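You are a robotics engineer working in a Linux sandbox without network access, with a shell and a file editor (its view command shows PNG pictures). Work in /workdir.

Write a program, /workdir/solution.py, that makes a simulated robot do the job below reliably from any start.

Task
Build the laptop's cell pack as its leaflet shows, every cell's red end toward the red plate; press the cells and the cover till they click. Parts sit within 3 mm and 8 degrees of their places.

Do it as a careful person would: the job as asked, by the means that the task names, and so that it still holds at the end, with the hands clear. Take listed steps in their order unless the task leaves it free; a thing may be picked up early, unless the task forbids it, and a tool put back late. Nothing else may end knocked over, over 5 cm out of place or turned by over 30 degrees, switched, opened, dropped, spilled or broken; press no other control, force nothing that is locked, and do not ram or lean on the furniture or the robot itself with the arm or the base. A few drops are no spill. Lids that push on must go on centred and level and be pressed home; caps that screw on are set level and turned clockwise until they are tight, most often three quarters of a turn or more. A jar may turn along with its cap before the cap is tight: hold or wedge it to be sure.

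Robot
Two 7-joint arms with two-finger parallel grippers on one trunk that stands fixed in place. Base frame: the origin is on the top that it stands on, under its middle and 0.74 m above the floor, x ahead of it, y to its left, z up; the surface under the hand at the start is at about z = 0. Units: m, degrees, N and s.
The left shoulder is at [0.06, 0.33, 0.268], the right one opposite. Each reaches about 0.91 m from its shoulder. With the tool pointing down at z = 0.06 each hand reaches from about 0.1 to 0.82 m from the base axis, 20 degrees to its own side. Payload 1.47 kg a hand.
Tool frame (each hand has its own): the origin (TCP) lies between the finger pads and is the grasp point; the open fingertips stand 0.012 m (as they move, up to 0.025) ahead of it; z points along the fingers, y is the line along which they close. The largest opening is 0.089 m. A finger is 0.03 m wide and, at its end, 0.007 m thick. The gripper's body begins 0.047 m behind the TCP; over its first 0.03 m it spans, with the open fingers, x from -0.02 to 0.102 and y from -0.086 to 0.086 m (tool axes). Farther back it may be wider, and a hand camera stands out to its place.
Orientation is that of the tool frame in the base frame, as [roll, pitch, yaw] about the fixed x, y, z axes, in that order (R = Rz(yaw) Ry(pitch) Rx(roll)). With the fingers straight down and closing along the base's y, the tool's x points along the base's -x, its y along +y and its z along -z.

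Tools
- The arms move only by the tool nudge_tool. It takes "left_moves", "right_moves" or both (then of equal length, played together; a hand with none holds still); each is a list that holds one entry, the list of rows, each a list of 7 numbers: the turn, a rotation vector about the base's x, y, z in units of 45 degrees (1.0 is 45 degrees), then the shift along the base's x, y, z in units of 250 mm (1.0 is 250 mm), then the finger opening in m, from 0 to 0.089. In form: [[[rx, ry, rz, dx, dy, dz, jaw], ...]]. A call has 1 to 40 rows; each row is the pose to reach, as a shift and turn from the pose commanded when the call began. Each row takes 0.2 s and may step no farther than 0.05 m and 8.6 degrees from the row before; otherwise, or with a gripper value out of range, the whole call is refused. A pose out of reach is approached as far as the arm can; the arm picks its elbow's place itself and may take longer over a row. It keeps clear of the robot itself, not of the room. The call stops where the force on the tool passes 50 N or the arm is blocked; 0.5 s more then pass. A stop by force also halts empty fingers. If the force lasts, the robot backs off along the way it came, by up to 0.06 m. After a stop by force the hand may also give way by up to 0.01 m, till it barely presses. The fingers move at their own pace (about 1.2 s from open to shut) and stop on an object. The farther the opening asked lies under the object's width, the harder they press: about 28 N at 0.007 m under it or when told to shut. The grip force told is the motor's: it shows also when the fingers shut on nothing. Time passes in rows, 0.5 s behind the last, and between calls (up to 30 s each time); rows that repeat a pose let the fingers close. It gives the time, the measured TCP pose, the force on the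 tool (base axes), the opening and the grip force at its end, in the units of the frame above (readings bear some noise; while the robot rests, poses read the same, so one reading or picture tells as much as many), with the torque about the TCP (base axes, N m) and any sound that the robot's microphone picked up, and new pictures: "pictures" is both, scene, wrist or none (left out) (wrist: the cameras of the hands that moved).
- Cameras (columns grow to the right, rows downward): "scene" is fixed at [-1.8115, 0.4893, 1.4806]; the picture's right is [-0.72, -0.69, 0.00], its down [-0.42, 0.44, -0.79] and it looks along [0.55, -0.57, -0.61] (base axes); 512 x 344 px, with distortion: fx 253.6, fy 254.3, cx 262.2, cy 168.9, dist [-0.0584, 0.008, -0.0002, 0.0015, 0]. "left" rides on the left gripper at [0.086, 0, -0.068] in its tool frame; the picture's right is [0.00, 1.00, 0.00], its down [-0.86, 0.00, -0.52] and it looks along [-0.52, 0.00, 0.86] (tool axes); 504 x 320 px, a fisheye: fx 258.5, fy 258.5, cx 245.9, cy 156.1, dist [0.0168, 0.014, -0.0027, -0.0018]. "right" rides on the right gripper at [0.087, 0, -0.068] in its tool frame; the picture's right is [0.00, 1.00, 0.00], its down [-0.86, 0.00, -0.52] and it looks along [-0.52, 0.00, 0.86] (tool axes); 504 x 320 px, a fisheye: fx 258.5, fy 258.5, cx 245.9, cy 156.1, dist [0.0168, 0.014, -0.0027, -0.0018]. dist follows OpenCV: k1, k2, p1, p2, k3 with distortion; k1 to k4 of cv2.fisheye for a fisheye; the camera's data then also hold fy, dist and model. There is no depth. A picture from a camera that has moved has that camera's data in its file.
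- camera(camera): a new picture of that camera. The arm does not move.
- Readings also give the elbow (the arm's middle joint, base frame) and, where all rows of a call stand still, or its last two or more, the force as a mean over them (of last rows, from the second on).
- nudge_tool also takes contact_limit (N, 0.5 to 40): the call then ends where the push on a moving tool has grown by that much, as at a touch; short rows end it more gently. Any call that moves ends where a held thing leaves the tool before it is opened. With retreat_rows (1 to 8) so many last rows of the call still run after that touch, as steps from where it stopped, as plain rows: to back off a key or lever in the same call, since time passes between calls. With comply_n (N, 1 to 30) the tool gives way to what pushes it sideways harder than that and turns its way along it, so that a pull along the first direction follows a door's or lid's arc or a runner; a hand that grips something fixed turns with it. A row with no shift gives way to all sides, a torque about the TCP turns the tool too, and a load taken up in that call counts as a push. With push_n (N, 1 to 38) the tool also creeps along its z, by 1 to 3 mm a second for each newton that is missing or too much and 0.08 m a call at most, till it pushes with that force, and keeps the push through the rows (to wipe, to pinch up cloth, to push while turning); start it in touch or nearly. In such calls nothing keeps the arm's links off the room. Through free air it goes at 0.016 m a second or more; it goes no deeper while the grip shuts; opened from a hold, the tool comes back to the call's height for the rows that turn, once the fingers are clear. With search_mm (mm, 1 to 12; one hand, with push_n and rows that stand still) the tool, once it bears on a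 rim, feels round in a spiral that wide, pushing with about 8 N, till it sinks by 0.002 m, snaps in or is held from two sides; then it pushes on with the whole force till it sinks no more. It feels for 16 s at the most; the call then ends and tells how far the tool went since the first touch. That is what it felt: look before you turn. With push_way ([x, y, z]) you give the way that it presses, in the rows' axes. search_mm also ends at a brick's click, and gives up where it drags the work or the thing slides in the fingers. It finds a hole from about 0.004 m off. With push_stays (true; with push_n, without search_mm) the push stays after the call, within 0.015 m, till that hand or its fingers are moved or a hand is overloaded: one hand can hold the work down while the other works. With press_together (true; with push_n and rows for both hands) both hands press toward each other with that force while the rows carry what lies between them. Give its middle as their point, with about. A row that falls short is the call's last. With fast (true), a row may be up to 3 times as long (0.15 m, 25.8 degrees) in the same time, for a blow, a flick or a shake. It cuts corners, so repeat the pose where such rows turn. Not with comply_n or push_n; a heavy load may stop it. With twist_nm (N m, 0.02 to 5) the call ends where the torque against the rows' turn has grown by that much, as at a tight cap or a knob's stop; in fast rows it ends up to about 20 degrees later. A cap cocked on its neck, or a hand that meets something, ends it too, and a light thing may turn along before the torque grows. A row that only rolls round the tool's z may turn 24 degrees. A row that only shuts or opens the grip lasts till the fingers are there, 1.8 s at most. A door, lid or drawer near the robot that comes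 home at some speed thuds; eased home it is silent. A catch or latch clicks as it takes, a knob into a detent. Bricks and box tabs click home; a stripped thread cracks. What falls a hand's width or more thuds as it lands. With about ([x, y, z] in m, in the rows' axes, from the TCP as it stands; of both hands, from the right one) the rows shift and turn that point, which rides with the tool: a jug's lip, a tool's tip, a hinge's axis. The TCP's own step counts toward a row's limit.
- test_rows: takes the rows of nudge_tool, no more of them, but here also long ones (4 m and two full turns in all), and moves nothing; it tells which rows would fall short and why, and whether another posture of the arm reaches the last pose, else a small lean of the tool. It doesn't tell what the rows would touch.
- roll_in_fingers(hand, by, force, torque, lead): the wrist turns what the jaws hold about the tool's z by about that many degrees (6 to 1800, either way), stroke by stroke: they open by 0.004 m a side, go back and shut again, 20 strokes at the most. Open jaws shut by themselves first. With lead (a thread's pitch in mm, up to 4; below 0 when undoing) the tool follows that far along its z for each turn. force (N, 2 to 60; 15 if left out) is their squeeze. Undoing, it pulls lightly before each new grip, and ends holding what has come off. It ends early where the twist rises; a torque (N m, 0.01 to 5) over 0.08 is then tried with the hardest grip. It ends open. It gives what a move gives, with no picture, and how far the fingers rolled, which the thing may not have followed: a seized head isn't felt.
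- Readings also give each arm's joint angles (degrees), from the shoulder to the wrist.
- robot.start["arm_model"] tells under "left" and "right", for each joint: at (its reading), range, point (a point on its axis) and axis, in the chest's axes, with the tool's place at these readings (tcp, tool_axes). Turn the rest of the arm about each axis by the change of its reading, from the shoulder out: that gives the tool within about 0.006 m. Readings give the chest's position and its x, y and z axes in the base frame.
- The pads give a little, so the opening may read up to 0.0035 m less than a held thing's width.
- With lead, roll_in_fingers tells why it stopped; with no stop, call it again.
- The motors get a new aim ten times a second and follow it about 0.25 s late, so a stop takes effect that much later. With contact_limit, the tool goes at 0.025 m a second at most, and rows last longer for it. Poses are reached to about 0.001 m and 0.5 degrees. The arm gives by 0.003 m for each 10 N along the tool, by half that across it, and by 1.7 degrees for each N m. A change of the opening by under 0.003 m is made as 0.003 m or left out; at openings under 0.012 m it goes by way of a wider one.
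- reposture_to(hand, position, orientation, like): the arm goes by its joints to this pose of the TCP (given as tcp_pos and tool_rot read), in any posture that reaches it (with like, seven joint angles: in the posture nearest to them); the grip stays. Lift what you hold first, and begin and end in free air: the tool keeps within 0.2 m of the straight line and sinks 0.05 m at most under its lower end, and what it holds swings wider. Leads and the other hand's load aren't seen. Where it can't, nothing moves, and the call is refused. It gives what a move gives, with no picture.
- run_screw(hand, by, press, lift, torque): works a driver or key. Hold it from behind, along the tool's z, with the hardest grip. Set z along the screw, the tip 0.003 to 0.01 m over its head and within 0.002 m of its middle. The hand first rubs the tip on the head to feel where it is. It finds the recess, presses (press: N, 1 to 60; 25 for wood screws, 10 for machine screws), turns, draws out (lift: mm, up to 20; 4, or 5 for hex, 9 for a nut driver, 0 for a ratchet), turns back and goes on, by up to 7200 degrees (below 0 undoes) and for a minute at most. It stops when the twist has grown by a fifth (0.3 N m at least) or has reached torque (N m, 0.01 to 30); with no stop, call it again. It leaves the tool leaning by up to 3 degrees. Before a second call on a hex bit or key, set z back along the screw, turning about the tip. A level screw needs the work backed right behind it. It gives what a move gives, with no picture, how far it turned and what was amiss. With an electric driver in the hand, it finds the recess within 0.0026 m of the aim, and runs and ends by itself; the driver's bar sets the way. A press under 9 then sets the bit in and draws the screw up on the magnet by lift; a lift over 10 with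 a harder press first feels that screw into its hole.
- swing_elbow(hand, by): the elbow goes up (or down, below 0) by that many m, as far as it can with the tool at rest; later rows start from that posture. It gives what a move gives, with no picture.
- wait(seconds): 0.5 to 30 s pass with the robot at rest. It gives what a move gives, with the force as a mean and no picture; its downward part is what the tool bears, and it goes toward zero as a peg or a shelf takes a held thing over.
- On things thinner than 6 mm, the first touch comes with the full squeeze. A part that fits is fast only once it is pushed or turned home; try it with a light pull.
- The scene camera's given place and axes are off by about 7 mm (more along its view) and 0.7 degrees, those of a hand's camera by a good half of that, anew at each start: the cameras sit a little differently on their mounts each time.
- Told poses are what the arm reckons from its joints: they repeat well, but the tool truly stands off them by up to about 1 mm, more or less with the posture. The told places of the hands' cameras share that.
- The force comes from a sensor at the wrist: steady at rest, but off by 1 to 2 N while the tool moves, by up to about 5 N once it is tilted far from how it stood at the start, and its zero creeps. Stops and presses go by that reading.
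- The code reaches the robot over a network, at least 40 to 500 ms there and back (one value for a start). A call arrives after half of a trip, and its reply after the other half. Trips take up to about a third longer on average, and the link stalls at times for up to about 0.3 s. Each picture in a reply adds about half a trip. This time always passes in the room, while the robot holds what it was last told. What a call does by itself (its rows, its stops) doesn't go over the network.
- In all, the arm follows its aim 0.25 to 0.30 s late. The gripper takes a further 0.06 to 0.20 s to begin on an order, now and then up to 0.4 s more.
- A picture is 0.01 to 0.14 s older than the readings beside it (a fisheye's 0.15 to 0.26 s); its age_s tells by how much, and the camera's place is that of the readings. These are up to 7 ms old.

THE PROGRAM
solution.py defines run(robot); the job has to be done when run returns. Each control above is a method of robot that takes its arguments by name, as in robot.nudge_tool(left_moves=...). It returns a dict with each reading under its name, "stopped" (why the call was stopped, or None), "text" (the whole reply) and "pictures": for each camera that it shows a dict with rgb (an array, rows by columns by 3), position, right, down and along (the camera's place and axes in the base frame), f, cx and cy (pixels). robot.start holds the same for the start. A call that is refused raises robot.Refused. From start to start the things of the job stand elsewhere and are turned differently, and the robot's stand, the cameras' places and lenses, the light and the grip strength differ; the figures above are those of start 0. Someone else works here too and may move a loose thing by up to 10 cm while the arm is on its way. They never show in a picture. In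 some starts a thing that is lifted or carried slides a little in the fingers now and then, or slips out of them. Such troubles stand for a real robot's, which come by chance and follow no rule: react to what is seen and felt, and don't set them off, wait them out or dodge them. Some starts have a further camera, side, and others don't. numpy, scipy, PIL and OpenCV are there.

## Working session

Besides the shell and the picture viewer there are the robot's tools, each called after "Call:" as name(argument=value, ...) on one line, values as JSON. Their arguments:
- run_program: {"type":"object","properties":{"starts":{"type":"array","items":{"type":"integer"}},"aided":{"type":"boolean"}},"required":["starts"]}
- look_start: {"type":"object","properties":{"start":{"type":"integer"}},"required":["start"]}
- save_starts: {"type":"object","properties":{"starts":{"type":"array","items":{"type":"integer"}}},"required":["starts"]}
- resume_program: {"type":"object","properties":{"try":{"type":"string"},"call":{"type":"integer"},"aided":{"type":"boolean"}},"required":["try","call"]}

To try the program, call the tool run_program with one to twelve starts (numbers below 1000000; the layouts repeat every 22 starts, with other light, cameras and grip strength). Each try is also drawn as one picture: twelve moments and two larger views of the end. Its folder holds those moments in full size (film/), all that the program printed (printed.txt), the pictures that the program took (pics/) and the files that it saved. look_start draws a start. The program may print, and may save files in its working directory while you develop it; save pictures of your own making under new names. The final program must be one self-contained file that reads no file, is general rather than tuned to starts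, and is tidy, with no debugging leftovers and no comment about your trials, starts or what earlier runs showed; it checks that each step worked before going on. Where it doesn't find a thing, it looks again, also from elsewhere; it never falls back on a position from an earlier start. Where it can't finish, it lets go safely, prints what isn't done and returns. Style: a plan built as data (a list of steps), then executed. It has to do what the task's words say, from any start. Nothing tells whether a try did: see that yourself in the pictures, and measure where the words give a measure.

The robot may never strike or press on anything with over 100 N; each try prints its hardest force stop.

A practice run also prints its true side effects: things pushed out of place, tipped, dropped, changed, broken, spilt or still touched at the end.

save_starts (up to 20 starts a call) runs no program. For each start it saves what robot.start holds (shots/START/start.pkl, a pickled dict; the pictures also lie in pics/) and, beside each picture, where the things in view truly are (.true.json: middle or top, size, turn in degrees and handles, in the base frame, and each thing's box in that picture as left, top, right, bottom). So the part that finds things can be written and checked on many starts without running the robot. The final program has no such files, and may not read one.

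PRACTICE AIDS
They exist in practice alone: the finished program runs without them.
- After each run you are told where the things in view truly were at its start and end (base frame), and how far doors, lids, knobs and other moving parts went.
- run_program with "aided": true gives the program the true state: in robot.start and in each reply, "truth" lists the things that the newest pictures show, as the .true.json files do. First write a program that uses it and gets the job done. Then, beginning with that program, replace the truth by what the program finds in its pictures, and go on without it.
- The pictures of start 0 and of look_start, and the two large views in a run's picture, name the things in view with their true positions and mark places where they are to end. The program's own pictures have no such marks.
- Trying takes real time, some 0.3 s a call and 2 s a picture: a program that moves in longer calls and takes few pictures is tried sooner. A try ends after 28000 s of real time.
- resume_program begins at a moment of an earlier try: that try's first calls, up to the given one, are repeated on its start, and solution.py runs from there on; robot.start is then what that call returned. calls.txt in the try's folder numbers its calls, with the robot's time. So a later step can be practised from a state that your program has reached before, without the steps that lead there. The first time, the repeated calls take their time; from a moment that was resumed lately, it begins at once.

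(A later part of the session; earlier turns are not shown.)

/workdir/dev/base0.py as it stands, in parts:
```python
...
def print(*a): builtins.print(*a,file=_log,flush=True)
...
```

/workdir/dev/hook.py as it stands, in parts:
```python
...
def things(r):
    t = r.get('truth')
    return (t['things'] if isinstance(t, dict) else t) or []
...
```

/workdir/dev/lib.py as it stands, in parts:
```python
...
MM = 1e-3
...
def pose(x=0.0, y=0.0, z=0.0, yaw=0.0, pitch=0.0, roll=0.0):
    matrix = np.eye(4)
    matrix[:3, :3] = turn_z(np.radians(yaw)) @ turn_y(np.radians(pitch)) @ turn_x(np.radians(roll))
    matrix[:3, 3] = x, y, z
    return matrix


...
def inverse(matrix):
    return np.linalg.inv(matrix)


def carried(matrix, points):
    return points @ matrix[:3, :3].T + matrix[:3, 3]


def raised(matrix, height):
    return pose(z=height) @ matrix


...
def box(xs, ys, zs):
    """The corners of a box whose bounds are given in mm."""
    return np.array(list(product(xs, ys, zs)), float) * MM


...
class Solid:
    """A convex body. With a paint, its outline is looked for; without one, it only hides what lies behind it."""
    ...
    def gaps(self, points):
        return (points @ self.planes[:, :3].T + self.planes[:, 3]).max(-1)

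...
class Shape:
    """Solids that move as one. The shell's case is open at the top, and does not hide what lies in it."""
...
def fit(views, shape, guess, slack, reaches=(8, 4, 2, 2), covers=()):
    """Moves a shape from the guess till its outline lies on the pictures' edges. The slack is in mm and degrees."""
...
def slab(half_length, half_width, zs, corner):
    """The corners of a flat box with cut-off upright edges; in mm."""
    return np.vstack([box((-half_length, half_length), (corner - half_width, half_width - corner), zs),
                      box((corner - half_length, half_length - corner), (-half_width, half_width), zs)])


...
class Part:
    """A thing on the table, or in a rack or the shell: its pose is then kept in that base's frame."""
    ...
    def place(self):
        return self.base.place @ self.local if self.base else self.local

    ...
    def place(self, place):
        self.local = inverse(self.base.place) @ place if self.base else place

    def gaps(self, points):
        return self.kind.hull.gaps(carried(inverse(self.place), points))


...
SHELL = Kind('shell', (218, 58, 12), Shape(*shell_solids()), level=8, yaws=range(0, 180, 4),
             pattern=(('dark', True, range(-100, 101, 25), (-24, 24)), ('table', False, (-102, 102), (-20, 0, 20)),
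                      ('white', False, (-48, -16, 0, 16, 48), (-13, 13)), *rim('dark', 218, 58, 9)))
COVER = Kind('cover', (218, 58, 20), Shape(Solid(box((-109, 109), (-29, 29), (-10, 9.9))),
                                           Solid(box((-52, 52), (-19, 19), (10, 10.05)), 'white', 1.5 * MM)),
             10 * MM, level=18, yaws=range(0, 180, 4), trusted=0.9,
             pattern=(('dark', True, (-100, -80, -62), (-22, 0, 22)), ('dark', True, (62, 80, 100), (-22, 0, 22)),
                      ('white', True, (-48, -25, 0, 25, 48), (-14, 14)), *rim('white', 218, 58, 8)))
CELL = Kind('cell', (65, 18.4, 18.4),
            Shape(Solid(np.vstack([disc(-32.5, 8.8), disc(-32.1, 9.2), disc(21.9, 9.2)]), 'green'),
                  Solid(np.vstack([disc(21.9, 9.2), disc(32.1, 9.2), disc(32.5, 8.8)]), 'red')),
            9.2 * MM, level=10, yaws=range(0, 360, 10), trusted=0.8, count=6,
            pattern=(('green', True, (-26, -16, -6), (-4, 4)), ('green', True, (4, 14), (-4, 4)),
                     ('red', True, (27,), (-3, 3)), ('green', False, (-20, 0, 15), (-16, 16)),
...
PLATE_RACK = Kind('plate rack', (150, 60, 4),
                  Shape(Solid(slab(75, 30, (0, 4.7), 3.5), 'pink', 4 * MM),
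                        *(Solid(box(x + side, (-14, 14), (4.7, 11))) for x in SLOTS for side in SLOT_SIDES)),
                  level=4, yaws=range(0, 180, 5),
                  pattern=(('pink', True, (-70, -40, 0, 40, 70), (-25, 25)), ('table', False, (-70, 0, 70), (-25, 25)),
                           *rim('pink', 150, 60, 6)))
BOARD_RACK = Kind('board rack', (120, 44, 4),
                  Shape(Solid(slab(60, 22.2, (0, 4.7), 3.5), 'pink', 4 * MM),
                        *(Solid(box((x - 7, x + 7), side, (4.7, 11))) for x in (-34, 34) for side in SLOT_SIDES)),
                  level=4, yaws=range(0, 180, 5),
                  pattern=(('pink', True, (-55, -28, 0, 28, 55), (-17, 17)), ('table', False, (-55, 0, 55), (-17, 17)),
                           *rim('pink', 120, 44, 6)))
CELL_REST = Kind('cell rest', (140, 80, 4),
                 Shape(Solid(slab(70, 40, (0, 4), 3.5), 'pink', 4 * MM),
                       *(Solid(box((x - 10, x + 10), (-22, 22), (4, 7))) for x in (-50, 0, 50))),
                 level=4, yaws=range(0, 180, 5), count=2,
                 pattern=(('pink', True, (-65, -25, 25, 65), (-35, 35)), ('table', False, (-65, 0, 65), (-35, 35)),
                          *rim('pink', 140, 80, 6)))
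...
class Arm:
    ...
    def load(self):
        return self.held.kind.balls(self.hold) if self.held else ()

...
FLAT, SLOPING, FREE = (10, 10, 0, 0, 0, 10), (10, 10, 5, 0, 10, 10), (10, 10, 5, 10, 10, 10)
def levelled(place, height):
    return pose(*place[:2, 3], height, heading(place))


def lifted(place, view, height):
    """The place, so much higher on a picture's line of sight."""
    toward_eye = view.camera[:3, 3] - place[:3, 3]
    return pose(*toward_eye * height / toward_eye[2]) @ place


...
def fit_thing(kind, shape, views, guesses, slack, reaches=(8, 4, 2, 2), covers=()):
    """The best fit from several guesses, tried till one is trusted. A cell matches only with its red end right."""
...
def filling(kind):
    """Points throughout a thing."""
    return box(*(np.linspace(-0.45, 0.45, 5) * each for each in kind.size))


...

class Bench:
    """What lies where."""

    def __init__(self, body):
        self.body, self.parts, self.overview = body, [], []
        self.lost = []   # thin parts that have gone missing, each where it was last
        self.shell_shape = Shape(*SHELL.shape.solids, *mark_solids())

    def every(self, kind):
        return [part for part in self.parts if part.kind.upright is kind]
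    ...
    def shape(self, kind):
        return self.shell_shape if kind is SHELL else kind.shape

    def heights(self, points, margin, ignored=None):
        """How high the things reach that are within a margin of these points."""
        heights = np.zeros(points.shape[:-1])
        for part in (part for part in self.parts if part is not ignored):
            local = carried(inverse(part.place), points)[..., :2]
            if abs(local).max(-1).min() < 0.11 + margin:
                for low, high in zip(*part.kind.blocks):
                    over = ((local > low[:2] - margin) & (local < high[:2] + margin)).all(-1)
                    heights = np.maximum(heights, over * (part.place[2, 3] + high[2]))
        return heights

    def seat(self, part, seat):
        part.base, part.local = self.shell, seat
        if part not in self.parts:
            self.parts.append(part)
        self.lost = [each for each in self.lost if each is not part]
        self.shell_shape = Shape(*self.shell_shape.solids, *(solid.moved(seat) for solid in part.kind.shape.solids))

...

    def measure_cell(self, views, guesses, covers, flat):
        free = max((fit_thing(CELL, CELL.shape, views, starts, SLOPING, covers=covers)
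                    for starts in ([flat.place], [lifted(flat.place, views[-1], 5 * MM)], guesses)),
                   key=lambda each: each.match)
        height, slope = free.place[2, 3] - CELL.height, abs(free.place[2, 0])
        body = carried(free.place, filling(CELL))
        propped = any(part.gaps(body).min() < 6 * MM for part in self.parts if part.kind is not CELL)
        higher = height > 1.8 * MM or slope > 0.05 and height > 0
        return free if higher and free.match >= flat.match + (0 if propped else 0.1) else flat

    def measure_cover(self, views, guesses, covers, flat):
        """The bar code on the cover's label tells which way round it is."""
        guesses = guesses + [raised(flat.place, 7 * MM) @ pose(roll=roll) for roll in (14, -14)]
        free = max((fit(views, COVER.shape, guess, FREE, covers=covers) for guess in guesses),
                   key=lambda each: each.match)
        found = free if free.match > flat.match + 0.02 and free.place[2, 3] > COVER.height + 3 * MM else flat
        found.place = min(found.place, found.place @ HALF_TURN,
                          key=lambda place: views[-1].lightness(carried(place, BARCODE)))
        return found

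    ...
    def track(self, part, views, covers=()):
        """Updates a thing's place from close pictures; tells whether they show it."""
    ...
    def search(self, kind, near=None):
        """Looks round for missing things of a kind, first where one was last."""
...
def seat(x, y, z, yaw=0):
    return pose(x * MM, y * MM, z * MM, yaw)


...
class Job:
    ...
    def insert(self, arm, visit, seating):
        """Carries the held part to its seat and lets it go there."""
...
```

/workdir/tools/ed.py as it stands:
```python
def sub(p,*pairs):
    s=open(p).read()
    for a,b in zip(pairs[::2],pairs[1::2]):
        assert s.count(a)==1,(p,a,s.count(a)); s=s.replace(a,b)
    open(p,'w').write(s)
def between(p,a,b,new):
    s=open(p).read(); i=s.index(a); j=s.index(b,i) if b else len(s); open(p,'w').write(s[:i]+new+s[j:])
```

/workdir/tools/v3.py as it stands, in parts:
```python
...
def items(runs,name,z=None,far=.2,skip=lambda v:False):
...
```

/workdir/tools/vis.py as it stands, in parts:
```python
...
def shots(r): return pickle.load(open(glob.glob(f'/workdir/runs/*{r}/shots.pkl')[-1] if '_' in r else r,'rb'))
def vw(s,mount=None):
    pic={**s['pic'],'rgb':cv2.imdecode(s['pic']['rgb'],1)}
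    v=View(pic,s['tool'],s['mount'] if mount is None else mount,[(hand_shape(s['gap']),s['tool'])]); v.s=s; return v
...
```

View /workdir/tmp/m.png

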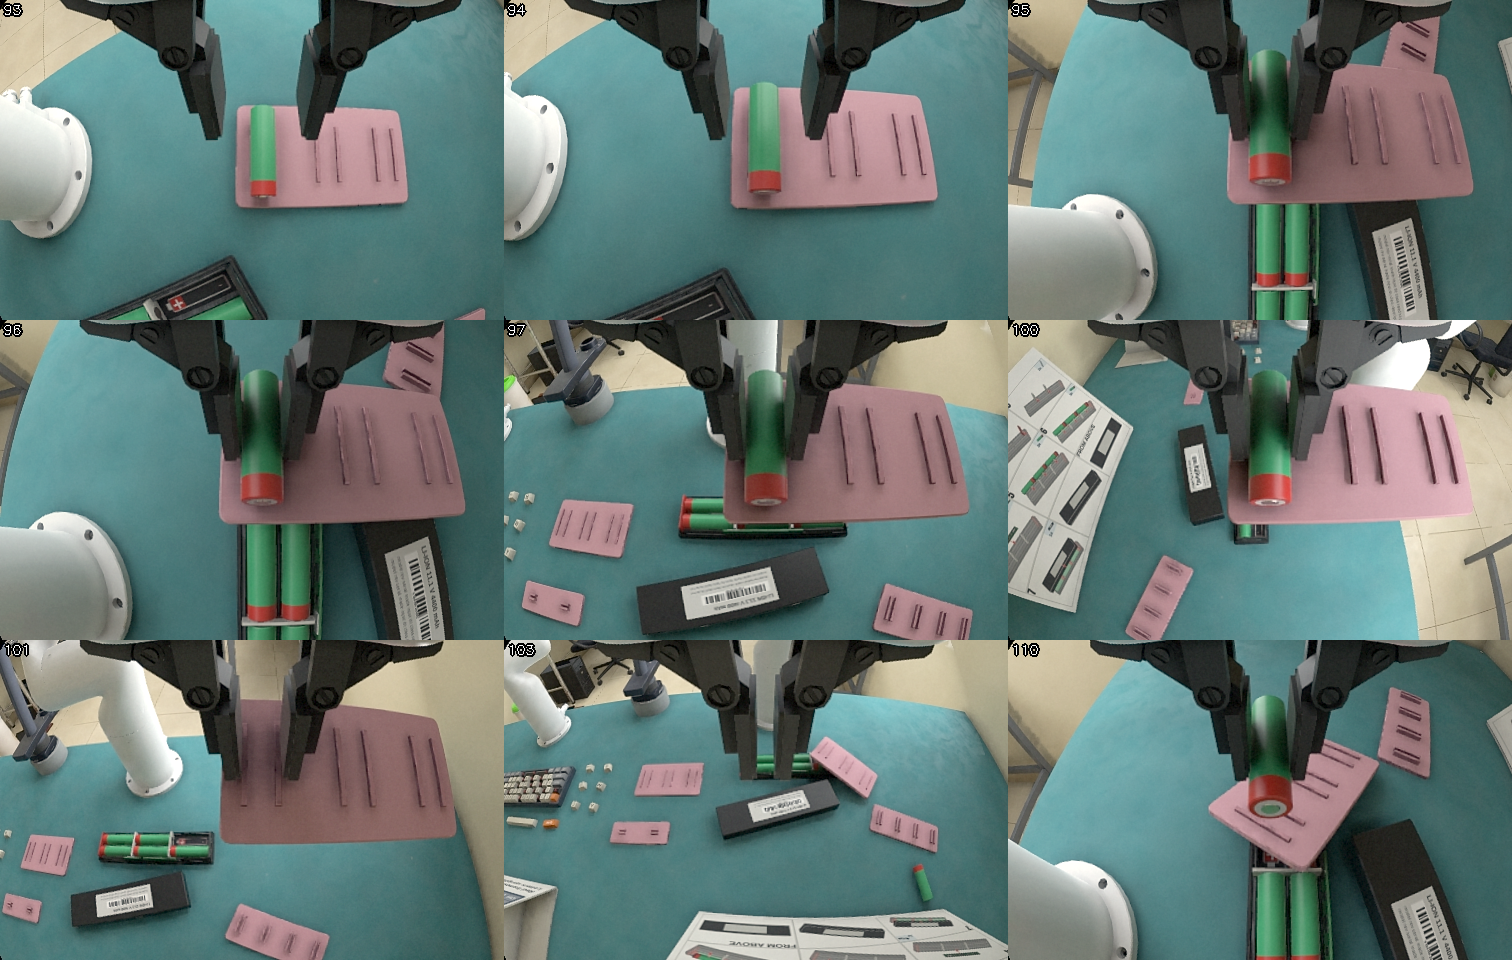

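```bash
cd /workdir; sed -n 258,432p src/h_bench.py; sed -n 468,506p src/h_bench.py; grep -n "register cell\|cell rest" runs/054_start72/log.txt | head -8 | cut -c1-250
```

```text
    # -- going to look

    def look_from(self, arm, tool):
        visit = arm.visit(tool, 0.0, arm.gap if arm.held else FULL_GAP, arm.load)
        if visit:
            with suppress(Trouble):
                arm.go_above(visit)
                if not arm.held and arm.jaw < FULL_GAP:
                    arm.grip(FULL_GAP)
                return arm.look()
        return None

    def look_out(self, side, x, y, yaw):
        arm = next(arm for arm in self.body.arms if arm.side == side)
        return self.look_from(arm, pose(x, y, LOOKOUT_HEIGHT, yaw) @ DOWN)

    def look_at(self, place, height, yaws, arms=None):
        """A picture from above a place, with the hand that gets there most easily."""
        tools = [pose(*place[:2, 3], height, heading(place) + yaw) @ pose(shift) @ DOWN
                 for yaw in yaws for shift in (0.0, -0.05)]
        visits = [arm.visit(tool) for arm in arms or self.body.arms for tool in tools]
        for visit in sorted(filter(None, visits), key=lambda visit: visit.cost)[:3]:
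            view = self.look_from(visit.arm, visit.tool)
            if view:
                return view
        return None

    def look_across(self, place, height, yaws=(90, 270)):
        """Pictures of a place from several sides."""
        return list(filter(None, (self.look_at(place, height, (yaw, yaw + 30, yaw - 30)) for yaw in yaws)))

    def look_for_stray(self, lost, place):
        """Looks for a thin part round a place, then closely at both its faces; gives the part if it is found."""
        kind, tried, best = lost.kind.upright, [], (0.11, None, None)
        views = self.look_across(place, 0.14, (90, 0, 270))
        for sure, guess in self.stray_fits(kind, views, place[:3, 3], 0.12):
            new = all(distance(guess.place, other) > 0.025 for other in tried)
            if new and sure > 0.035 and len(tried) < 3 and best[0] < 0.22:
                tried.append(guess.place)
                close = self.look_across(guess.place, 0.085)
                for sure, found in self.stray_fits(kind, views + close, guess.place[:3, 3], 0.025)[:1]:
                    if sure > best[0] and found.match > 0.45:
                        best = sure, found.place, close
        _, place, close = best
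        if place is None:
            return None
        for other in self.parts:
            if close and not other.kind.thin and other.gaps(place[:3, 3]) < 0.05:
                self.track(other, close, [(kind.shape, place)])
        part = self.stray_part(kind, views + close, place)
        if part.kind is lost.kind and distance(part.place, lost.place) < 0.01:
            part.failures = lost.failures
        self.lost.remove(lost)
        self.parts.append(part)
        return part

    def search_for_stray(self, lost):
        spots = [pose(x, y) for x in (0.13, 0.3, 0.47) for y in np.arange(-0.55, 0.8, 0.18)]
        spots = sorted(spots, key=lambda spot: distance(spot, lost.place))[:10]
        turn = pose(yaw=self.body.random.uniform(30, 60))
        return any(self.look_for_stray(lost, spot @ turn) for spot in [levelled(lost.place, 0.0)] + spots)

    def search(self, kind, near=None):
        """Looks round for missing things of a kind, first where one was last."""
        lookouts = LOOKOUTS + FURTHER_LOOKOUTS
        if near is not None:
            view = self.look_at(near, 0.24, QUARTERS)
            self.register(kind, [view] if view else [])
            lookouts = sorted(lookouts, key=lambda lookout: np.hypot(*(near[:2, 3] - lookout[1:3])))
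        for lookout in lookouts:
            if not self.missing(kind):
                return
            view = self.look_out(*lookout)
            self.register(kind, [view] if view else [])

    def recover(self, lost):
        """Looks for a thing that is not where it was, and gives it if it is found; a thin one as a new part.
        What stands in a rack is read anew when it is needed."""
        kind = lost.kind
        self.parts = [each for each in self.parts if each is not lost and (each.base is not lost or kind is SHELL)]
        if kind.thin:
            lost.local, lost.base = lost.place, None
            if lost not in self.lost:
                self.lost.append(lost)
            return self.look_for_stray(lost, levelled(lost.place, 0.0))
        lost.failures.clear()
        known = list(self.parts)
        self.search(kind, lost.place)
        found = [each for each in self.parts if each not in known]
        if found:
            lost.place = found[0].place if kind in DIRECTED else turned_like(found[0].place, lost.place)
            self.parts.remove(found[0])
        if found or kind is not CELL:
            self.parts.append(lost)
        return lost if found else None

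    def missed(self, part):
        """Looks for a thing that a close picture does not show; gives the trouble that this makes."""
        return Trouble(f'the {part.kind.name} is not where it was', 1 if self.recover(part) else 4)

    def calibrate(self, arm):
        """Finds how the hand's camera sits on its mount, on a thing that it can easily look at from all round."""
        def effort(part):
            visits = [arm.visit(pose(*part.place[:2, 3], 0.1, heading(part.place) + yaw) @ DOWN) for yaw in QUARTERS]
            return sum(min(visit.cost, 6) if visit else 6 for visit in visits) - 4 * (part.kind is SHELL)

        targets = sorted((part for part in self.parts if part.kind is not CELL), key=effort)
        return any(self.calibrate_on(arm, part) for part in targets[:1] + targets)

    def calibrate_on(self, arm, part):
        shape, views, places = self.shape(part.kind), [], []
        for height, yaw in ((0.2, 90), (0.1, 90), (0.1, 180), (0.1, 270), (0.1, 0)):
            view = self.look_at(part.place, height, (yaw, yaw + 35, yaw - 35)[:3 if views else 1], [arm])
            if view and not views:
                self.track(part, [view])
            found = view and fit([view], shape, part.place, (10, 10, 4, 1, 1, 5), (16, 8, 4, 2, 2))
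            if found and found.match > 0.5:
                views.append(view)
                places.append(found.place)
                part.place = levelled(found.place, part.kind.height)
        if len(views) < 4:
            return False
        mount, place, match = adjust_mount(views, shape, places, part.place)
        if match < 0.5:
            return False
        arm.mount[:], part.place = mount, place
        return True

    def take_stock(self, kinds):
        self.body.room.find_stands(self.overview)
        self.parts = self.every(SHELL)
        for kind in kinds:
            self.register(kind, self.overview)

    def survey(self):
        """Looks over the table, calibrates the hands' cameras and reads the pictures anew."""
        start = self.body.reply['pictures']
        self.overview = [arm.view(start[arm.side]) if arm.side in start else arm.look() for arm in self.body.arms]
        for lookout in LOOKOUTS:
            self.body.room.find_walls(self.overview)
            self.overview += filter(None, [self.look_out(*lookout)])
        self.take_stock((SHELL, COVER, PLATE_RACK, BOARD_RACK))
        self.find(SHELL)
        for arm in self.body.arms:
            self.calibrate(arm)
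        self.take_stock((COVER, PLATE_RACK, BOARD_RACK, CELL_REST, CELL))
        for rack in self.every(BOARD_RACK):
            with suppress(Trouble):
                self.find_board(rack)

    def find(self, kind):
        """The loose things of a kind. They are looked for if none is known, or if one has been lost."""
        if not self.loose(kind) and not kind.thin:
            self.search(kind)
        elif not self.loose(kind) and self.missing(kind):
            rack_kind, read_rack = (BOARD_RACK, self.find_board) if kind is BOARD else (PLATE_RACK, self.find_plates)
            rack = self.find(rack_kind)[0]
            read_rack(rack)
            if not self.loose(kind):
                self.lost.append(Part(kind, rack.place))
        for lost in [part for part in self.lost if part.kind.upright is kind]:
            self.search_for_stray(lost)
        if not self.loose(kind):
            raise Trouble(f'no {kind.name} was found', weight=10)
        return self.loose(kind)

    def close_view(self, part, yaws, height=0.12):
        view = self.look_at(part.place, height, yaws)
        if not view:
            raise Trouble(f'no hand can look at the {part.kind.name}')
        if not self.track(part, [view]):
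            raise self.missed(part)
        return view

    def find_plates(self, rack):
    def free_room(self, ignored):
        """A grid of points on the table, and how far each is from the nearest thing but the ignored one."""
        points, maps, _ = overhead(self.overview, 0.0)
        bare = np.uint8(maps['table'] > 0.7)
        bare[ignored.gaps(points + [0, 0, ignored.place[2, 3]]) < 0.015] = 1
        for part in (part for part in self.parts if part is not ignored):
            bare[part.gaps(points + [0, 0, part.place[2, 3]]) < MM] = 0
        for part in self.lost:
            bare[np.linalg.norm(points - part.place[:3, 3], axis=-1) < 0.03] = 0
        return points, cv2.distanceTransform(bare, cv2.DIST_L2, 5) * PITCH

    def room_about(self, part):
        """A function that tells for any points how far they are from the things other than this one."""
        points, room = self.free_room(part)
        return lambda spots: sample(room, (spots - points[0, 0])[None, :, 1::-1] / PITCH)[0]

    def free_places(self, part):
        """Places on the bare table with room for a thing and the fingers."""
        points, room = self.free_room(part)
        return points[::7, ::7][room[::7, ::7] > max(part.kind.size[0] * MM / 2 + 0.015, 0.045)]

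    def roomy_place(self):
        """The place near the shell's own that leaves the hands the most room beside the arms' columns."""
        room = self.room_about(self.shell)
        spine, outline = box(range(-80, 81, 20), [0], [0]), box(range(-110, 111, 10), (-29, 0, 29), [0])

        def cost(step):
            place = self.shell.place @ pose(step[0] * MM, step[1] * MM, 0, step[2])
            apart = min(np.linalg.norm((carried(place, spine) - shoulder(side))[:, :2], axis=1).min() for side in SIDES)
            return (max(0.195 - apart, 0) + 3 * max(0.015 - room(carried(place, outline)).min(), 0)
                    + 0.2 * MM * np.linalg.norm(step))

        steps = [step for step in product(range(-35, 36, 5), range(-35, 36, 5), range(-12, 13, 4))
                 if np.hypot(*step[:2]) <= 36]
        x, y, yaw = min(steps, key=cost)
        return self.shell.place @ pose(x * MM, y * MM, 0, yaw)


52:   register cell rest ['(258.2 109.9 0.0|90.4)', '(159.2 570.8 0.0|64.2)'] 
53:   register cell ['(409.4 172.4 9.2|-10.8)', '(447.4 415.2 9.2|-167.5)', '(160.6 2.3 9.2|-55.8)', '(219.5 704.5 9.2|-103.7)', '(167.5 157.7 9.2|-115.5)', '(135.6 525.1 9.2|-25.9)'] 
675:   register cell ['(218.0 295.4 11.6|-87.3)', '(233.7 434.3 11.6|-87.3)', '(214.8 364.4 11.6|-87.3)', '(237.0 365.4 11.6|-87.3)', '(240.2 296.5 11.6|-87.3)', '(484.5 582.6 9.2|-171.1)'] 
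1509:   register cell ['(219.6 297.1 11.6|-88.0)', '(236.9 435.8 11.6|-88.0)', '(217.2 366.0 11.6|-88.0)', '(239.3 366.8 11.6|-88.0)', '(241.8 297.9 11.6|-88.0)'] 
1512:   register cell ['(219.6 297.1 11.6|-88.0)', '(236.9 435.8 11.6|-88.0)', '(217.2 366.0 11.6|-88.0)', '(239.3 366.8 11.6|-88.0)', '(241.8 297.9 11.6|-88.0)', '(273.5 278.6 9.7|-107.3)'] 
```

```bash
cd /workdir; python3 - <<'E'
import glob,re,numpy as np
G=[]
for f in sorted(glob.glob('runs/0[45]*/log.txt')):
    L=open(f).read().split('\n')
    for i,l in enumerate(L):
        if l.startswith(' take cell'):
            err=None
            for j in range(i+1,min(i+40,len(L))):
                if 'track cell' in L[j]: tr=L[j]
                if L[j].startswith('==') or 'TROUBLE' in L[j]: break
                if 'lim4' in L[j] and j+2<len(L):
                    m=re.search(r' g([\d.]+)',L[j+1])
                    m2=re.search(r'\(([-\d.]+) ([-\d.]+) ([-\d.]+)\|.*ERR\[([-\d.]+) ([-\d.]+) ([-\d.]+)',tr)
                    if m and m2: G.append((float(m.group(1)),float(m2.group(3)),float(m2.group(6)),'STOP' in L[j],f[5:-8],i,l[l.index('lean'):l.index('cost')]))
                    break
g=np.array([x[0] for x in G]); print(len(G),np.histogram(g,[0,15,17,17.5,18,18.3,18.6,18.8,19,19.3,20,22,70]))
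for x in G:
    if 18.7<x[0]<30 or abs(x[2])>1.8 or x[1]-x[2]>10.5: print(x)
E
```

```text
349 (array([ 11,   2,   2,  22,  42, 257,   0,   2,   2,   1,   0,   8]), array([ 0. , 15. , 17. , 17.5, 18. , 18.3, 18.6, 18.8, 19. , 19.3, 20. ,
       22. , 70. ]))
(18.3, 12.7, -1.3, False, '045_start15', 471, 'lean -0 0 open 36 ')
(18.4, 14.1, 0.1, False, '045_start16', 471, 'lean -0 -20 open 27 ')
(18.4, 12.3, 3.3, False, '045_start18', 299, 'lean -0 0 open 36 ')
(18.1, 12.6, 3.6, False, '045_start18', 435, 'lean -0 0 open 36 ')
(18.5, 11.0, -2.0, False, '045_start34', 619, 'lean -0 0 open 36 ')
(17.9, 12.1, 0.1, False, '046_start43', 407, 'lean -0 0 open 36 ')
(18.4, 12.1, 0.1, False, '046_start45', 512, 'lean -0 0 open 36 ')
(18.5, 12.0, 0.1, False, '050_start49', 643, 'lean -20 0 open 36 ')
(18.5, 15.1, 1.1, False, '050_start50', 684, 'lean -0 0 open 36 ')
(18.4, 14.0, -0.1, False, '050_start53', 477, 'lean -0 0 open 36 ')
(18.1, 12.3, 0.4, False, '051_start49', 818, 'lean -0 0 open 36 ')
(18.1, 11.0, -3.0, False, '051_start54', 317, 'lean -0 0 open 36 ')
(18.1, 20.3, -1.4, False, '051_start54', 359, 'lean -0 0 open 36 ')
(18.5, 12.9, -0.1, False, '051_start54', 582, 'lean -0 0 open 36 ')
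(18.4, 12.5, -0.5, False, '051_start56', 389, 'lean -0 0 open 36 ')
(18.5, 13.8, 1.9, False, '052_start58', 492, 'lean -0 0 open 36 ')
(18.0, 13.6, -0.4, False, '052_start59', 383, 'lean -0 0 open 36 ')
(18.4, 14.0, 0.0, False, '052_start60', 456, 'lean -0 20 open 27 ')
(18.9, 9.2, 0.2, False, '052_start63', 894, 'lean 37 -15 open 27 ')
(18.4, 12.3, 0.3, False, '052_start67', 488, 'lean -0 0 open 36 ')
(19.2, 9.2, 0.2, False, '053_start63', 548, 'lean 37 15 open 27 ')
(19.2, 9.2, 0.2, False, '053_start63', 611, 'lean 37 15 open 27 ')
(27.3, 9.2, 0.2, False, '054_start41', 476, 'lean 20 18 open 27 ')
(18.9, 9.2, 0.2, False, '054_start63', 483, 'lean 37 15 open 27 ')
(27.3, 9.2, 0.2, False, '054_start66', 508, 'lean -20 18 open 27 ')
(18.5, 11.8, -0.2, False, '054_start71', 619, 'lean -20 0 open 36 ')
(19.5, 9.7, -4.3, True, '054_start72', 603, 'lean 20 0 open 36 ')
```

```bash
cd /workdir; cat src/a_geometry.py | sed -n 1,121p; sed -n 1,100p src/d_vision.py
```

```text
"""Builds the laptop's cell pack: contact plates, guard board, six cells, cover.

PLAN lists the steps in the leaflet's order. The hands' cameras are calibrated on the table's things, and each thing
is found by its colours and then measured by fitting its outline. A step takes its part with whichever arm suits,
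looks again at part and shell from close by, lowers the part by touch, feels that it lies in its seat and, for the
cells and the cover, presses till the click is heard. What has been moved or has slipped is looked for and taken anew.

Poses are 4 x 4 matrices in the base frame; lengths are in m, angles in degrees, joint angles in radians.
"""
from contextlib import suppress
from copy import copy
from dataclasses import dataclass, field, replace
from functools import cached_property, partial
from itertools import product

import cv2
import numpy as np
from scipy.sparse.csgraph import dijkstra
from scipy.spatial import ConvexHull
from scipy.spatial.transform import Rotation

MM = 1e-3


class Trouble(Exception):
    """A step did not go as it should; it may be tried again. The weight is how many of its tries that uses up."""

    def __init__(self, message, weight=1):
        super().__init__(message)
        self.weight = weight


# ---------------------------------------------------------------- geometry

def pose(x=0.0, y=0.0, z=0.0, yaw=0.0, pitch=0.0, roll=0.0):
    matrix = np.eye(4)
    matrix[:3, :3] = turn_z(np.radians(yaw)) @ turn_y(np.radians(pitch)) @ turn_x(np.radians(roll))
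    matrix[:3, 3] = x, y, z
    return matrix


def turn_about(axis, angle):
    """Rotation matrices about the x, y or z axis (0, 1, 2) for any array of angles in radians."""
    i, j = (axis + 1) % 3, (axis + 2) % 3
    matrix = np.zeros(np.shape(angle) + (3, 3))
    matrix[..., axis, axis] = 1.0
    matrix[..., i, i] = matrix[..., j, j] = np.cos(angle)
    matrix[..., j, i] = np.sin(angle)
    matrix[..., i, j] = -matrix[..., j, i]
    return matrix


def turn_x(angle):
    return turn_about(0, angle)


def turn_y(angle):
    return turn_about(1, angle)


def turn_z(angle):
    return turn_about(2, angle)


def small_move(step):
    """The pose for three shifts in mm and a rotation vector in degrees."""
    matrix = np.eye(4)
    matrix[:3, :3] = cv2.Rodrigues(np.radians(np.asarray(step[3:], float)))[0]
    matrix[:3, 3] = np.asarray(step[:3]) * MM
    return matrix


def inverse(matrix):
    return np.linalg.inv(matrix)


def carried(matrix, points):
    return points @ matrix[:3, :3].T + matrix[:3, 3]


def raised(matrix, height):
    return pose(z=height) @ matrix


def heading(matrix):
    return np.degrees(np.arctan2(matrix[1, 0], matrix[0, 0]))


def difference(start, end):
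    """The shift and the rotation vector (radians), in base axes, that lead from one pose to another."""
    return end[:3, 3] - start[:3, 3], Rotation.from_matrix(end[:3, :3] @ start[:3, :3].T).as_rotvec()


def distance(first, second):
    return np.linalg.norm(first[:3, 3] - second[:3, 3])


def in_line(first, second, within=0.012):
    """Whether two poses are turned alike, and one is about above the other."""
    shift, turn = difference(first, second)
    return np.linalg.norm(shift[:2]) < within and np.linalg.norm(turn) < 0.15


def unit(vectors):
    return vectors / np.maximum(np.linalg.norm(vectors, axis=-1, keepdims=True), 1e-12)


def box(xs, ys, zs):
    """The corners of a box whose bounds are given in mm."""
    return np.array(list(product(xs, ys, zs)), float) * MM


def lattice(xs, ys):
    """Points on the table's plane, in rows and columns."""
    return np.stack(np.meshgrid(xs, ys, 0.0, indexing='ij'), -1)[:, :, 0]


DOWN, HALF_TURN, ON_SIDE = pose(pitch=180), pose(yaw=180), pose(roll=90)
QUARTERS = (0, 90, 180, 270)


# ---------------------------------------------------------------- pictures

TABLE_COLOUR = np.array([48.0, 90.0, 90.0], np.float32)
CAMERA_MOUNT = pose(0.0865, 0, -0.0685, pitch=-31.13) @ pose(yaw=90)

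# For each paint: the mixes of red, green and blue in which it stands out, and the least step that counts as an edge.
PAINTS = {'green': ([(0, 1, -1)], 10), 'red': ([(1, -1.2, 0)], 18), 'pink': ([(1, -1, 0)], 18),
          'white': ([(0.1, 0.5, 0.4)], 22), 'case': ([(0.75, -0.5, -0.5)], 7),
          'black': ([(-0.33, -0.33, -0.33), (1.5, -1, -1)], 14),
          'front strip': ([(0.1, 0.5, 0.4)], 18), 'rear strip': ([(0.1, 0.5, 0.4)], 18)}


def ramp(values, low, high):
    return np.clip((values - low) / (high - low), 0, 1)


def sample(image, pixels):
    pixels = pixels.astype(np.float32)
    return cv2.remap(image, pixels[..., 0], pixels[..., 1], cv2.INTER_LINEAR, borderMode=cv2.BORDER_REPLICATE)


class View:
    """A picture of a hand's camera, its colours balanced by the table's."""

    def __init__(self, picture, tool, mount, covers=(), load=()):
        self.tool, self.mount = tool, mount
        self.covers, self.load = list(covers), list(load)
        self.focal = np.array([picture['f'], picture['fy']])
        self.centre = np.array([picture['cx'], picture['cy']])
        self.lens = np.r_[1.0, picture['dist']]
        rgb = picture['rgb'].astype(np.float32)
        red, green, blue = cv2.split(cv2.GaussianBlur(rgb, (0, 0), 1.5))
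        table = (green > 1.3 * red) & (blue > 1.25 * red) & (blue > 0.8 * green) & (green > 25)
        self.rgb = rgb * (TABLE_COLOUR / np.median(rgb[table], 0) if table.sum() > 500 else 1.0)
        self.size = np.array(rgb.shape[1::-1])

    @property
    def camera(self):
        return self.tool @ self.mount

    def pixels(self, points, camera=None):
        seen = carried(inverse(self.camera if camera is None else camera), points)
        off_axis = np.maximum(np.hypot(seen[..., 0], seen[..., 1]), 1e-9)
        angle = np.minimum(np.arctan2(off_axis, seen[..., 2]), 1.45)
        scale = angle * np.polyval(self.lens[::-1], angle ** 2) / off_axis
        return self.centre + self.focal * seen[..., :2] * scale[..., None]

    def shows(self, points, border=6):
        """Which points lie in the picture with nothing of the robot in front of them."""
        pixels = self.pixels(points)
        shown = ((pixels > border) & (pixels < self.size - border)).all(-1)
        shown &= np.linalg.norm(pixels - self.centre, axis=-1) < 0.55 * self.size[0]
        for shape, place in self.covers + self.load:
            shown[shown] = ~shape.hides(place, self.camera[:3, 3], points[shown])
        return shown

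    def share(self, colour, points):
        """How much of a colour the picture has at these points; not a number where too few are seen."""
        shown = self.shows(points)
        if shown.mean() < 0.4:
            return np.nan
        return sample(self.classes[colour], self.pixels(points[shown])[None]).mean()

    def lightness(self, points):
        return sample(self.rgb, self.pixels(points)[None])[..., 1:].mean()

    @cached_property
    def classes(self):
        """How much each pixel looks like each of the job's colours, from 0 to 1."""
        red, green, blue = cv2.split(np.log(cv2.GaussianBlur(self.rgb, (0, 0), 0.7) + 3))
        warm, cold, light = red - green, blue - green, green - np.log(TABLE_COLOUR[1])
        grey = ramp(abs(warm), 0.32, 0.18) * ramp(abs(cold + 0.04), 0.3, 0.2)
        return {'table': ramp(warm, -0.25, -0.42) * ramp(cold, -0.28, -0.16),
                'green': ramp(warm, -0.15, -0.4) * ramp(cold, -0.16, -0.3),
                'red': ramp(warm - cold, 0.35, 0.6) * ramp(warm, 0.15, 0.4),
                'pink': ramp(warm, 0.15, 0.28) * ramp(warm - cold, 0.6, 0.45) * ramp(cold, -0.08, 0.0),
                'white': grey * ramp(light, 0.15, 0.45),
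                'dark': ramp(warm, -0.42, -0.25) * ramp(light, 0.0, -0.35),
                'black': ramp(warm, -0.45, -0.28) * ramp(warm, 0.3, 0.15) * ramp(light, 0.15, -0.1),
                'pale': ramp(warm, -0.4, -0.25) * ramp(warm, 0.25, 0.12) * ramp(light, -0.15, 0.2),
                'dim': ramp(light, 0.05, -0.6)}


# ---------------------------------------------------------------- shapes, and fitting them to pictures

class Solid:
    """A convex body. With a paint, its outline is looked for; without one, it only hides what lies behind it."""

    def __init__(self, corners, paint=None, spacing=2.5 * MM):
        hull = ConvexHull(corners)
        self.corners, self.paint, self.spacing, self.faces = corners, paint, spacing, hull.equations
        self.planes = np.unique(hull.equations.round(9), axis=0)
        points, directions, faces = [], [], []
        for face, k in product(range(len(hull.simplices)) if paint else (), range(3)):
            other = hull.neighbors[face, k]
            if face < other and not np.allclose(self.faces[face], self.faces[other], atol=1e-7):
                start, end = corners[np.delete(hull.simplices[face], k)]
                length = np.linalg.norm(end - start)
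                count = int(np.ceil(length / spacing)) if length > 0.3 * MM else 0
                for share in (np.arange(count) + 0.5) / max(count, 1):
```

```bash
cd /workdir; cp dev/lib.py tmp/oldlib.py; python3 - <<'E'
import sys; sys.path.insert(0,'tools')
from ed import *
sub('src/e_shapes.py',
"""                 Shape(Solid(slab(70, 40, (0, 4), 3.5), 'pink', 4 * MM),
                       *(Solid(box((x - 10, x + 10), (-22, 22), (4, 7))) for x in (-50, 0, 50))),
""","""                 Shape(Solid(slab(70, 40, (0, 4.7), 3.5), 'pink', 4 * MM),
                       *(Solid(box((x + side - 1, x + side + 1), (-22, 22), (4.7, 7.7)))
                         for x in (-50, 0, 50) for side in (-9, 9))),
""")
sub('src/h_bench.py',
'''class Bench:
''','''def heights_of(parts, points, margin):
    """How high those of the things reach that are within a margin of these points."""
    heights = np.zeros(points.shape[:-1])
    for part in parts:
        local = carried(inverse(part.place), points)[..., :2]
        if abs(local).max(-1).min() < 0.11 + margin:
            for low, high in zip(*part.kind.blocks):
                over = ((local > low[:2] - margin) & (local < high[:2] + margin)).all(-1)
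                heights = np.maximum(heights, over * (part.place[2, 3] + high[2]))
    return heights


def bedded(place, beds):
    """A cell's place once it has sunk onto the table and these things."""
    level, stations = levelled(place, CELL.height), box(np.linspace(-29, 29, 14), [0], [0])
    ground = np.column_stack([stations[:, 0], heights_of(beds, carried(level, stations), 0.0)])
    slope, height = max((np.polyfit(*np.transpose(ends), 1) for ends in product(ground[:7], ground[7:])),
                        key=lambda line: line[1])
    return raised(level, height) @ pose(pitch=-np.degrees(slope))


class Bench:
''')
between('src/h_bench.py','''        """How high the things reach that are within''','    def seat(self','''        return heights_of([part for part in self.parts if part is not ignored], points, margin)

''')
between('src/h_bench.py','    def measure_cell(','    def measure_cover(','''    def beds(self, view, place, covers):
        """The racks and rests near a cell, each with where a picture shows it."""
        fits = {part: fit([view], part.kind.shape, part.place, FLAT, covers=[(CELL.shape, place), *covers])
                for part in self.parts if part.kind.paint == 'pink' and part.gaps(place[:3, 3]) < 0.04}
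        return {part: Part(part.kind, found.place) for part, found in fits.items() if found.match > 0.5}

    def measure_cell(self, views, guesses, covers, lying):
        beds = self.beds(views[-1], lying.place, covers)
        for _ in range(2 if beds else 0):
            start = lifted(lying.place, views[-1], (bedded(lying.place, beds.values()) - lying.place)[2, 3])
            lying = fit_thing(CELL, CELL.shape, views, [bedded(start, beds.values())], FLAT, covers=covers)
        free = max((fit_thing(CELL, CELL.shape, views, starts, SLOPING, covers=covers)
                    for starts in ([lying.place], [lifted(lying.place, views[-1], 5 * MM)], guesses)),
                   key=lambda each: each.match)
        slope, height = (free.place - lying.place)[2, [0, 3]]
        body = carried(free.place, filling(CELL))
        propped = any(part.gaps(body).min() < 6 * MM for part in self.parts
                      if part.kind is not CELL and part not in beds)
        higher = height > 1.8 * MM or abs(slope) > 0.05 and height > 0
        return free if higher and free.match >= lying.match + (0 if propped else 0.1) else lying

''')
E
tools/build.sh
cat > tools/t7.py <<'E'
import sys; sys.path.insert(0,'/workdir/tools'); sys.path.insert(0,'/workdir/tmp')
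from vis import *
import lib, os, re
KN={'cell rest':CELL_REST,'plate rack':PLATE_RACK,'board rack':BOARD_RACK,'shell':SHELL,'cover':COVER}
E=[]
for d in sorted(glob.glob('/workdir/runs/'+sys.argv[1]+'_*')):
    if not os.path.exists(d+'/shots.pkl'): continue
    L=open(d+'/log.txt').read().split('\n'); S=None
    for i,l in enumerate(L):
        if not l.startswith(' take cell'): continue
        x,y,z,a=map(float,re.search(r'\(([-\d.]+) ([-\d.]+) ([-\d.]+)\|([-\d.]+)\)',l).groups()); ns=[]; ok=False
        for m in L[i+1:]:
            if 'PIC' in m: ns.append(int(re.search(r'PIC(\d+)',m).group(1)))
            if 'track cell' in m: tr=m
            if 'lim4' in m: ok=True
            if ok or 'TROUBLE' in m or m.startswith('==') or 'recover' in m: break
        if not ok: continue
        S=S or pickle.load(open(d+'/shots.pkl','rb'))
        T=S[ns[0]]['truth']; b=Bench(None); p=Part(CELL,pose(x*MM,y*MM,z*MM,a))
        for t in T:
            for n,k in KN.items():
                if n in t['name'] and 'centre' in t: b.parts.append(Part(k,pose(t['centre'][0]+1e-3,t['centre'][1]-1e-3,k.height,t['yaw'])))
        if not any(q.kind.paint=='pink' and q.gaps(p.place[:3,3])<.04 for q in b.parts): continue
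        b.parts.append(p); V=[vw(S[n]) for n in ns]
        for k in range(len(V)): b.track(p,V[max(k-1,0):k+1])
        t=min((t for t in T if 'lithium' in t['name']),key=lambda t:np.linalg.norm(p.place[:3,3]-t['centre']))
        e=p.place[:3,:3].T@(p.place[:3,3]-t['centre'])*1e3; old=np.array(re.search(r'ERR\[([-\d.]+) ([-\d.]+) ([-\d.]+)',tr).groups(),float)
        E.append((e,old)); nb=len(b.beds(V[-1],p.place,()))
        if t['centre'][2]>.0095 or abs(e).max()>1.5 or abs(old).max()>1.5 or not nb: print(os.path.basename(d),i,'true z',t['centre'][2],t['tilt'],'new',e.round(1),'p%.1f'%np.degrees(p.place[2,0]),'old',old,'beds',nb)
E=np.array(E); print(len(E),np.sqrt((E**2).mean(0)),abs(E).max(0))
E
python3 tools/t7.py '0[45][0-9]'
```

```text
045_start15 471 true z 0.014 11 new [-0.5  0.6 -0.1] p-0.0 old [-1.2  0.6 -1.3] beds 1
045_start16 457 true z 0.014 110 new [ 0.7  0.2 -0.1] p-0.0 old [ 5.9  1.4 -4.3] beds 1
045_start16 471 true z 0.014 113 new [-0.2  0.  -0.1] p-0.0 old [-0.1 -0.   0.1] beds 1
045_start34 619 true z 0.013 104 new [-0.2 -0.5 -0.8] p-6.0 old [ 0.5 -0.5 -2. ] beds 1
046_start43 407 true z 0.012 96 new [ 0.2  0.9 -0.2] p-5.0 old [0.4 0.9 0.1] beds 1
046_start45 512 true z 0.012 5 new [-0.  -0.1  0.1] p-4.5 old [-0.  -0.1  0.1] beds 1
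050_start49 643 true z 0.012 11 new [ 0.6  0.1 -0.2] p-5.0 old [0.3 0.1 0.1] beds 1
050_start50 684 true z 0.014 1 new [ 0.2 -0.7 -0.1] p-0.0 old [-0.5 -0.7  1.1] beds 1
050_start53 477 true z 0.014 8 new [-0.4  1.1 -1. ] p-7.5 old [-0.9  1.1 -0.1] beds 1
051_start49 818 true z 0.012 11 new [ 0.9  0.1 -0.2] p-5.0 old [0.7 0.1 0.4] beds 1
051_start54 317 true z 0.014 7 new [-0.1 -0.1 -0.1] p-0.0 old [-2.1 -0.2 -3. ] beds 1
051_start54 582 true z 0.013 11 new [-0.2  0.2 -0.4] p-6.7 old [-0.1  0.2 -0.1] beds 1
051_start56 389 true z 0.013 104 new [-0.   0.1 -0.8] p-6.0 old [-0.   0.1 -0.5] beds 1
052_start58 269 true z 0.012 99 new [ 0.4 -0.1 -0.3] p5.0 old [-0.2 -0.1 -1.1] beds 1
052_start58 492 true z 0.012 99 new [ 0.2 -0.  -0.3] p5.0 old [-0.8  0.   1.9] beds 1
052_start59 383 true z 0.014 11 new [-0.4  0.4 -0.1] p-0.0 old [-0.5  0.5 -0.4] beds 1
052_start60 456 true z 0.014 110 new [ 1.4  0.3 -0.1] p-0.0 old [1.6 0.3 0. ] beds 1
052_start67 488 true z 0.012 5 new [0.2 0.2 0.3] p-4.8 old [0.3 0.2 0.3] beds 1
054_start71 619 true z 0.012 11 new [ 0.4 -0.1 -0.2] p-5.0 old [ 0.3 -0.1 -0.2] beds 1
054_start72 603 true z 0.014 1 new [ 1.  -0.1 -0.1] p-0.0 old [-0.3  0.  -4.3] beds 1
33 [[0.5  0.49 0.32]
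 [1.22 0.54 1.34]] [[1.41 1.27 1.04]
 [5.9  1.4  4.3 ]]
```

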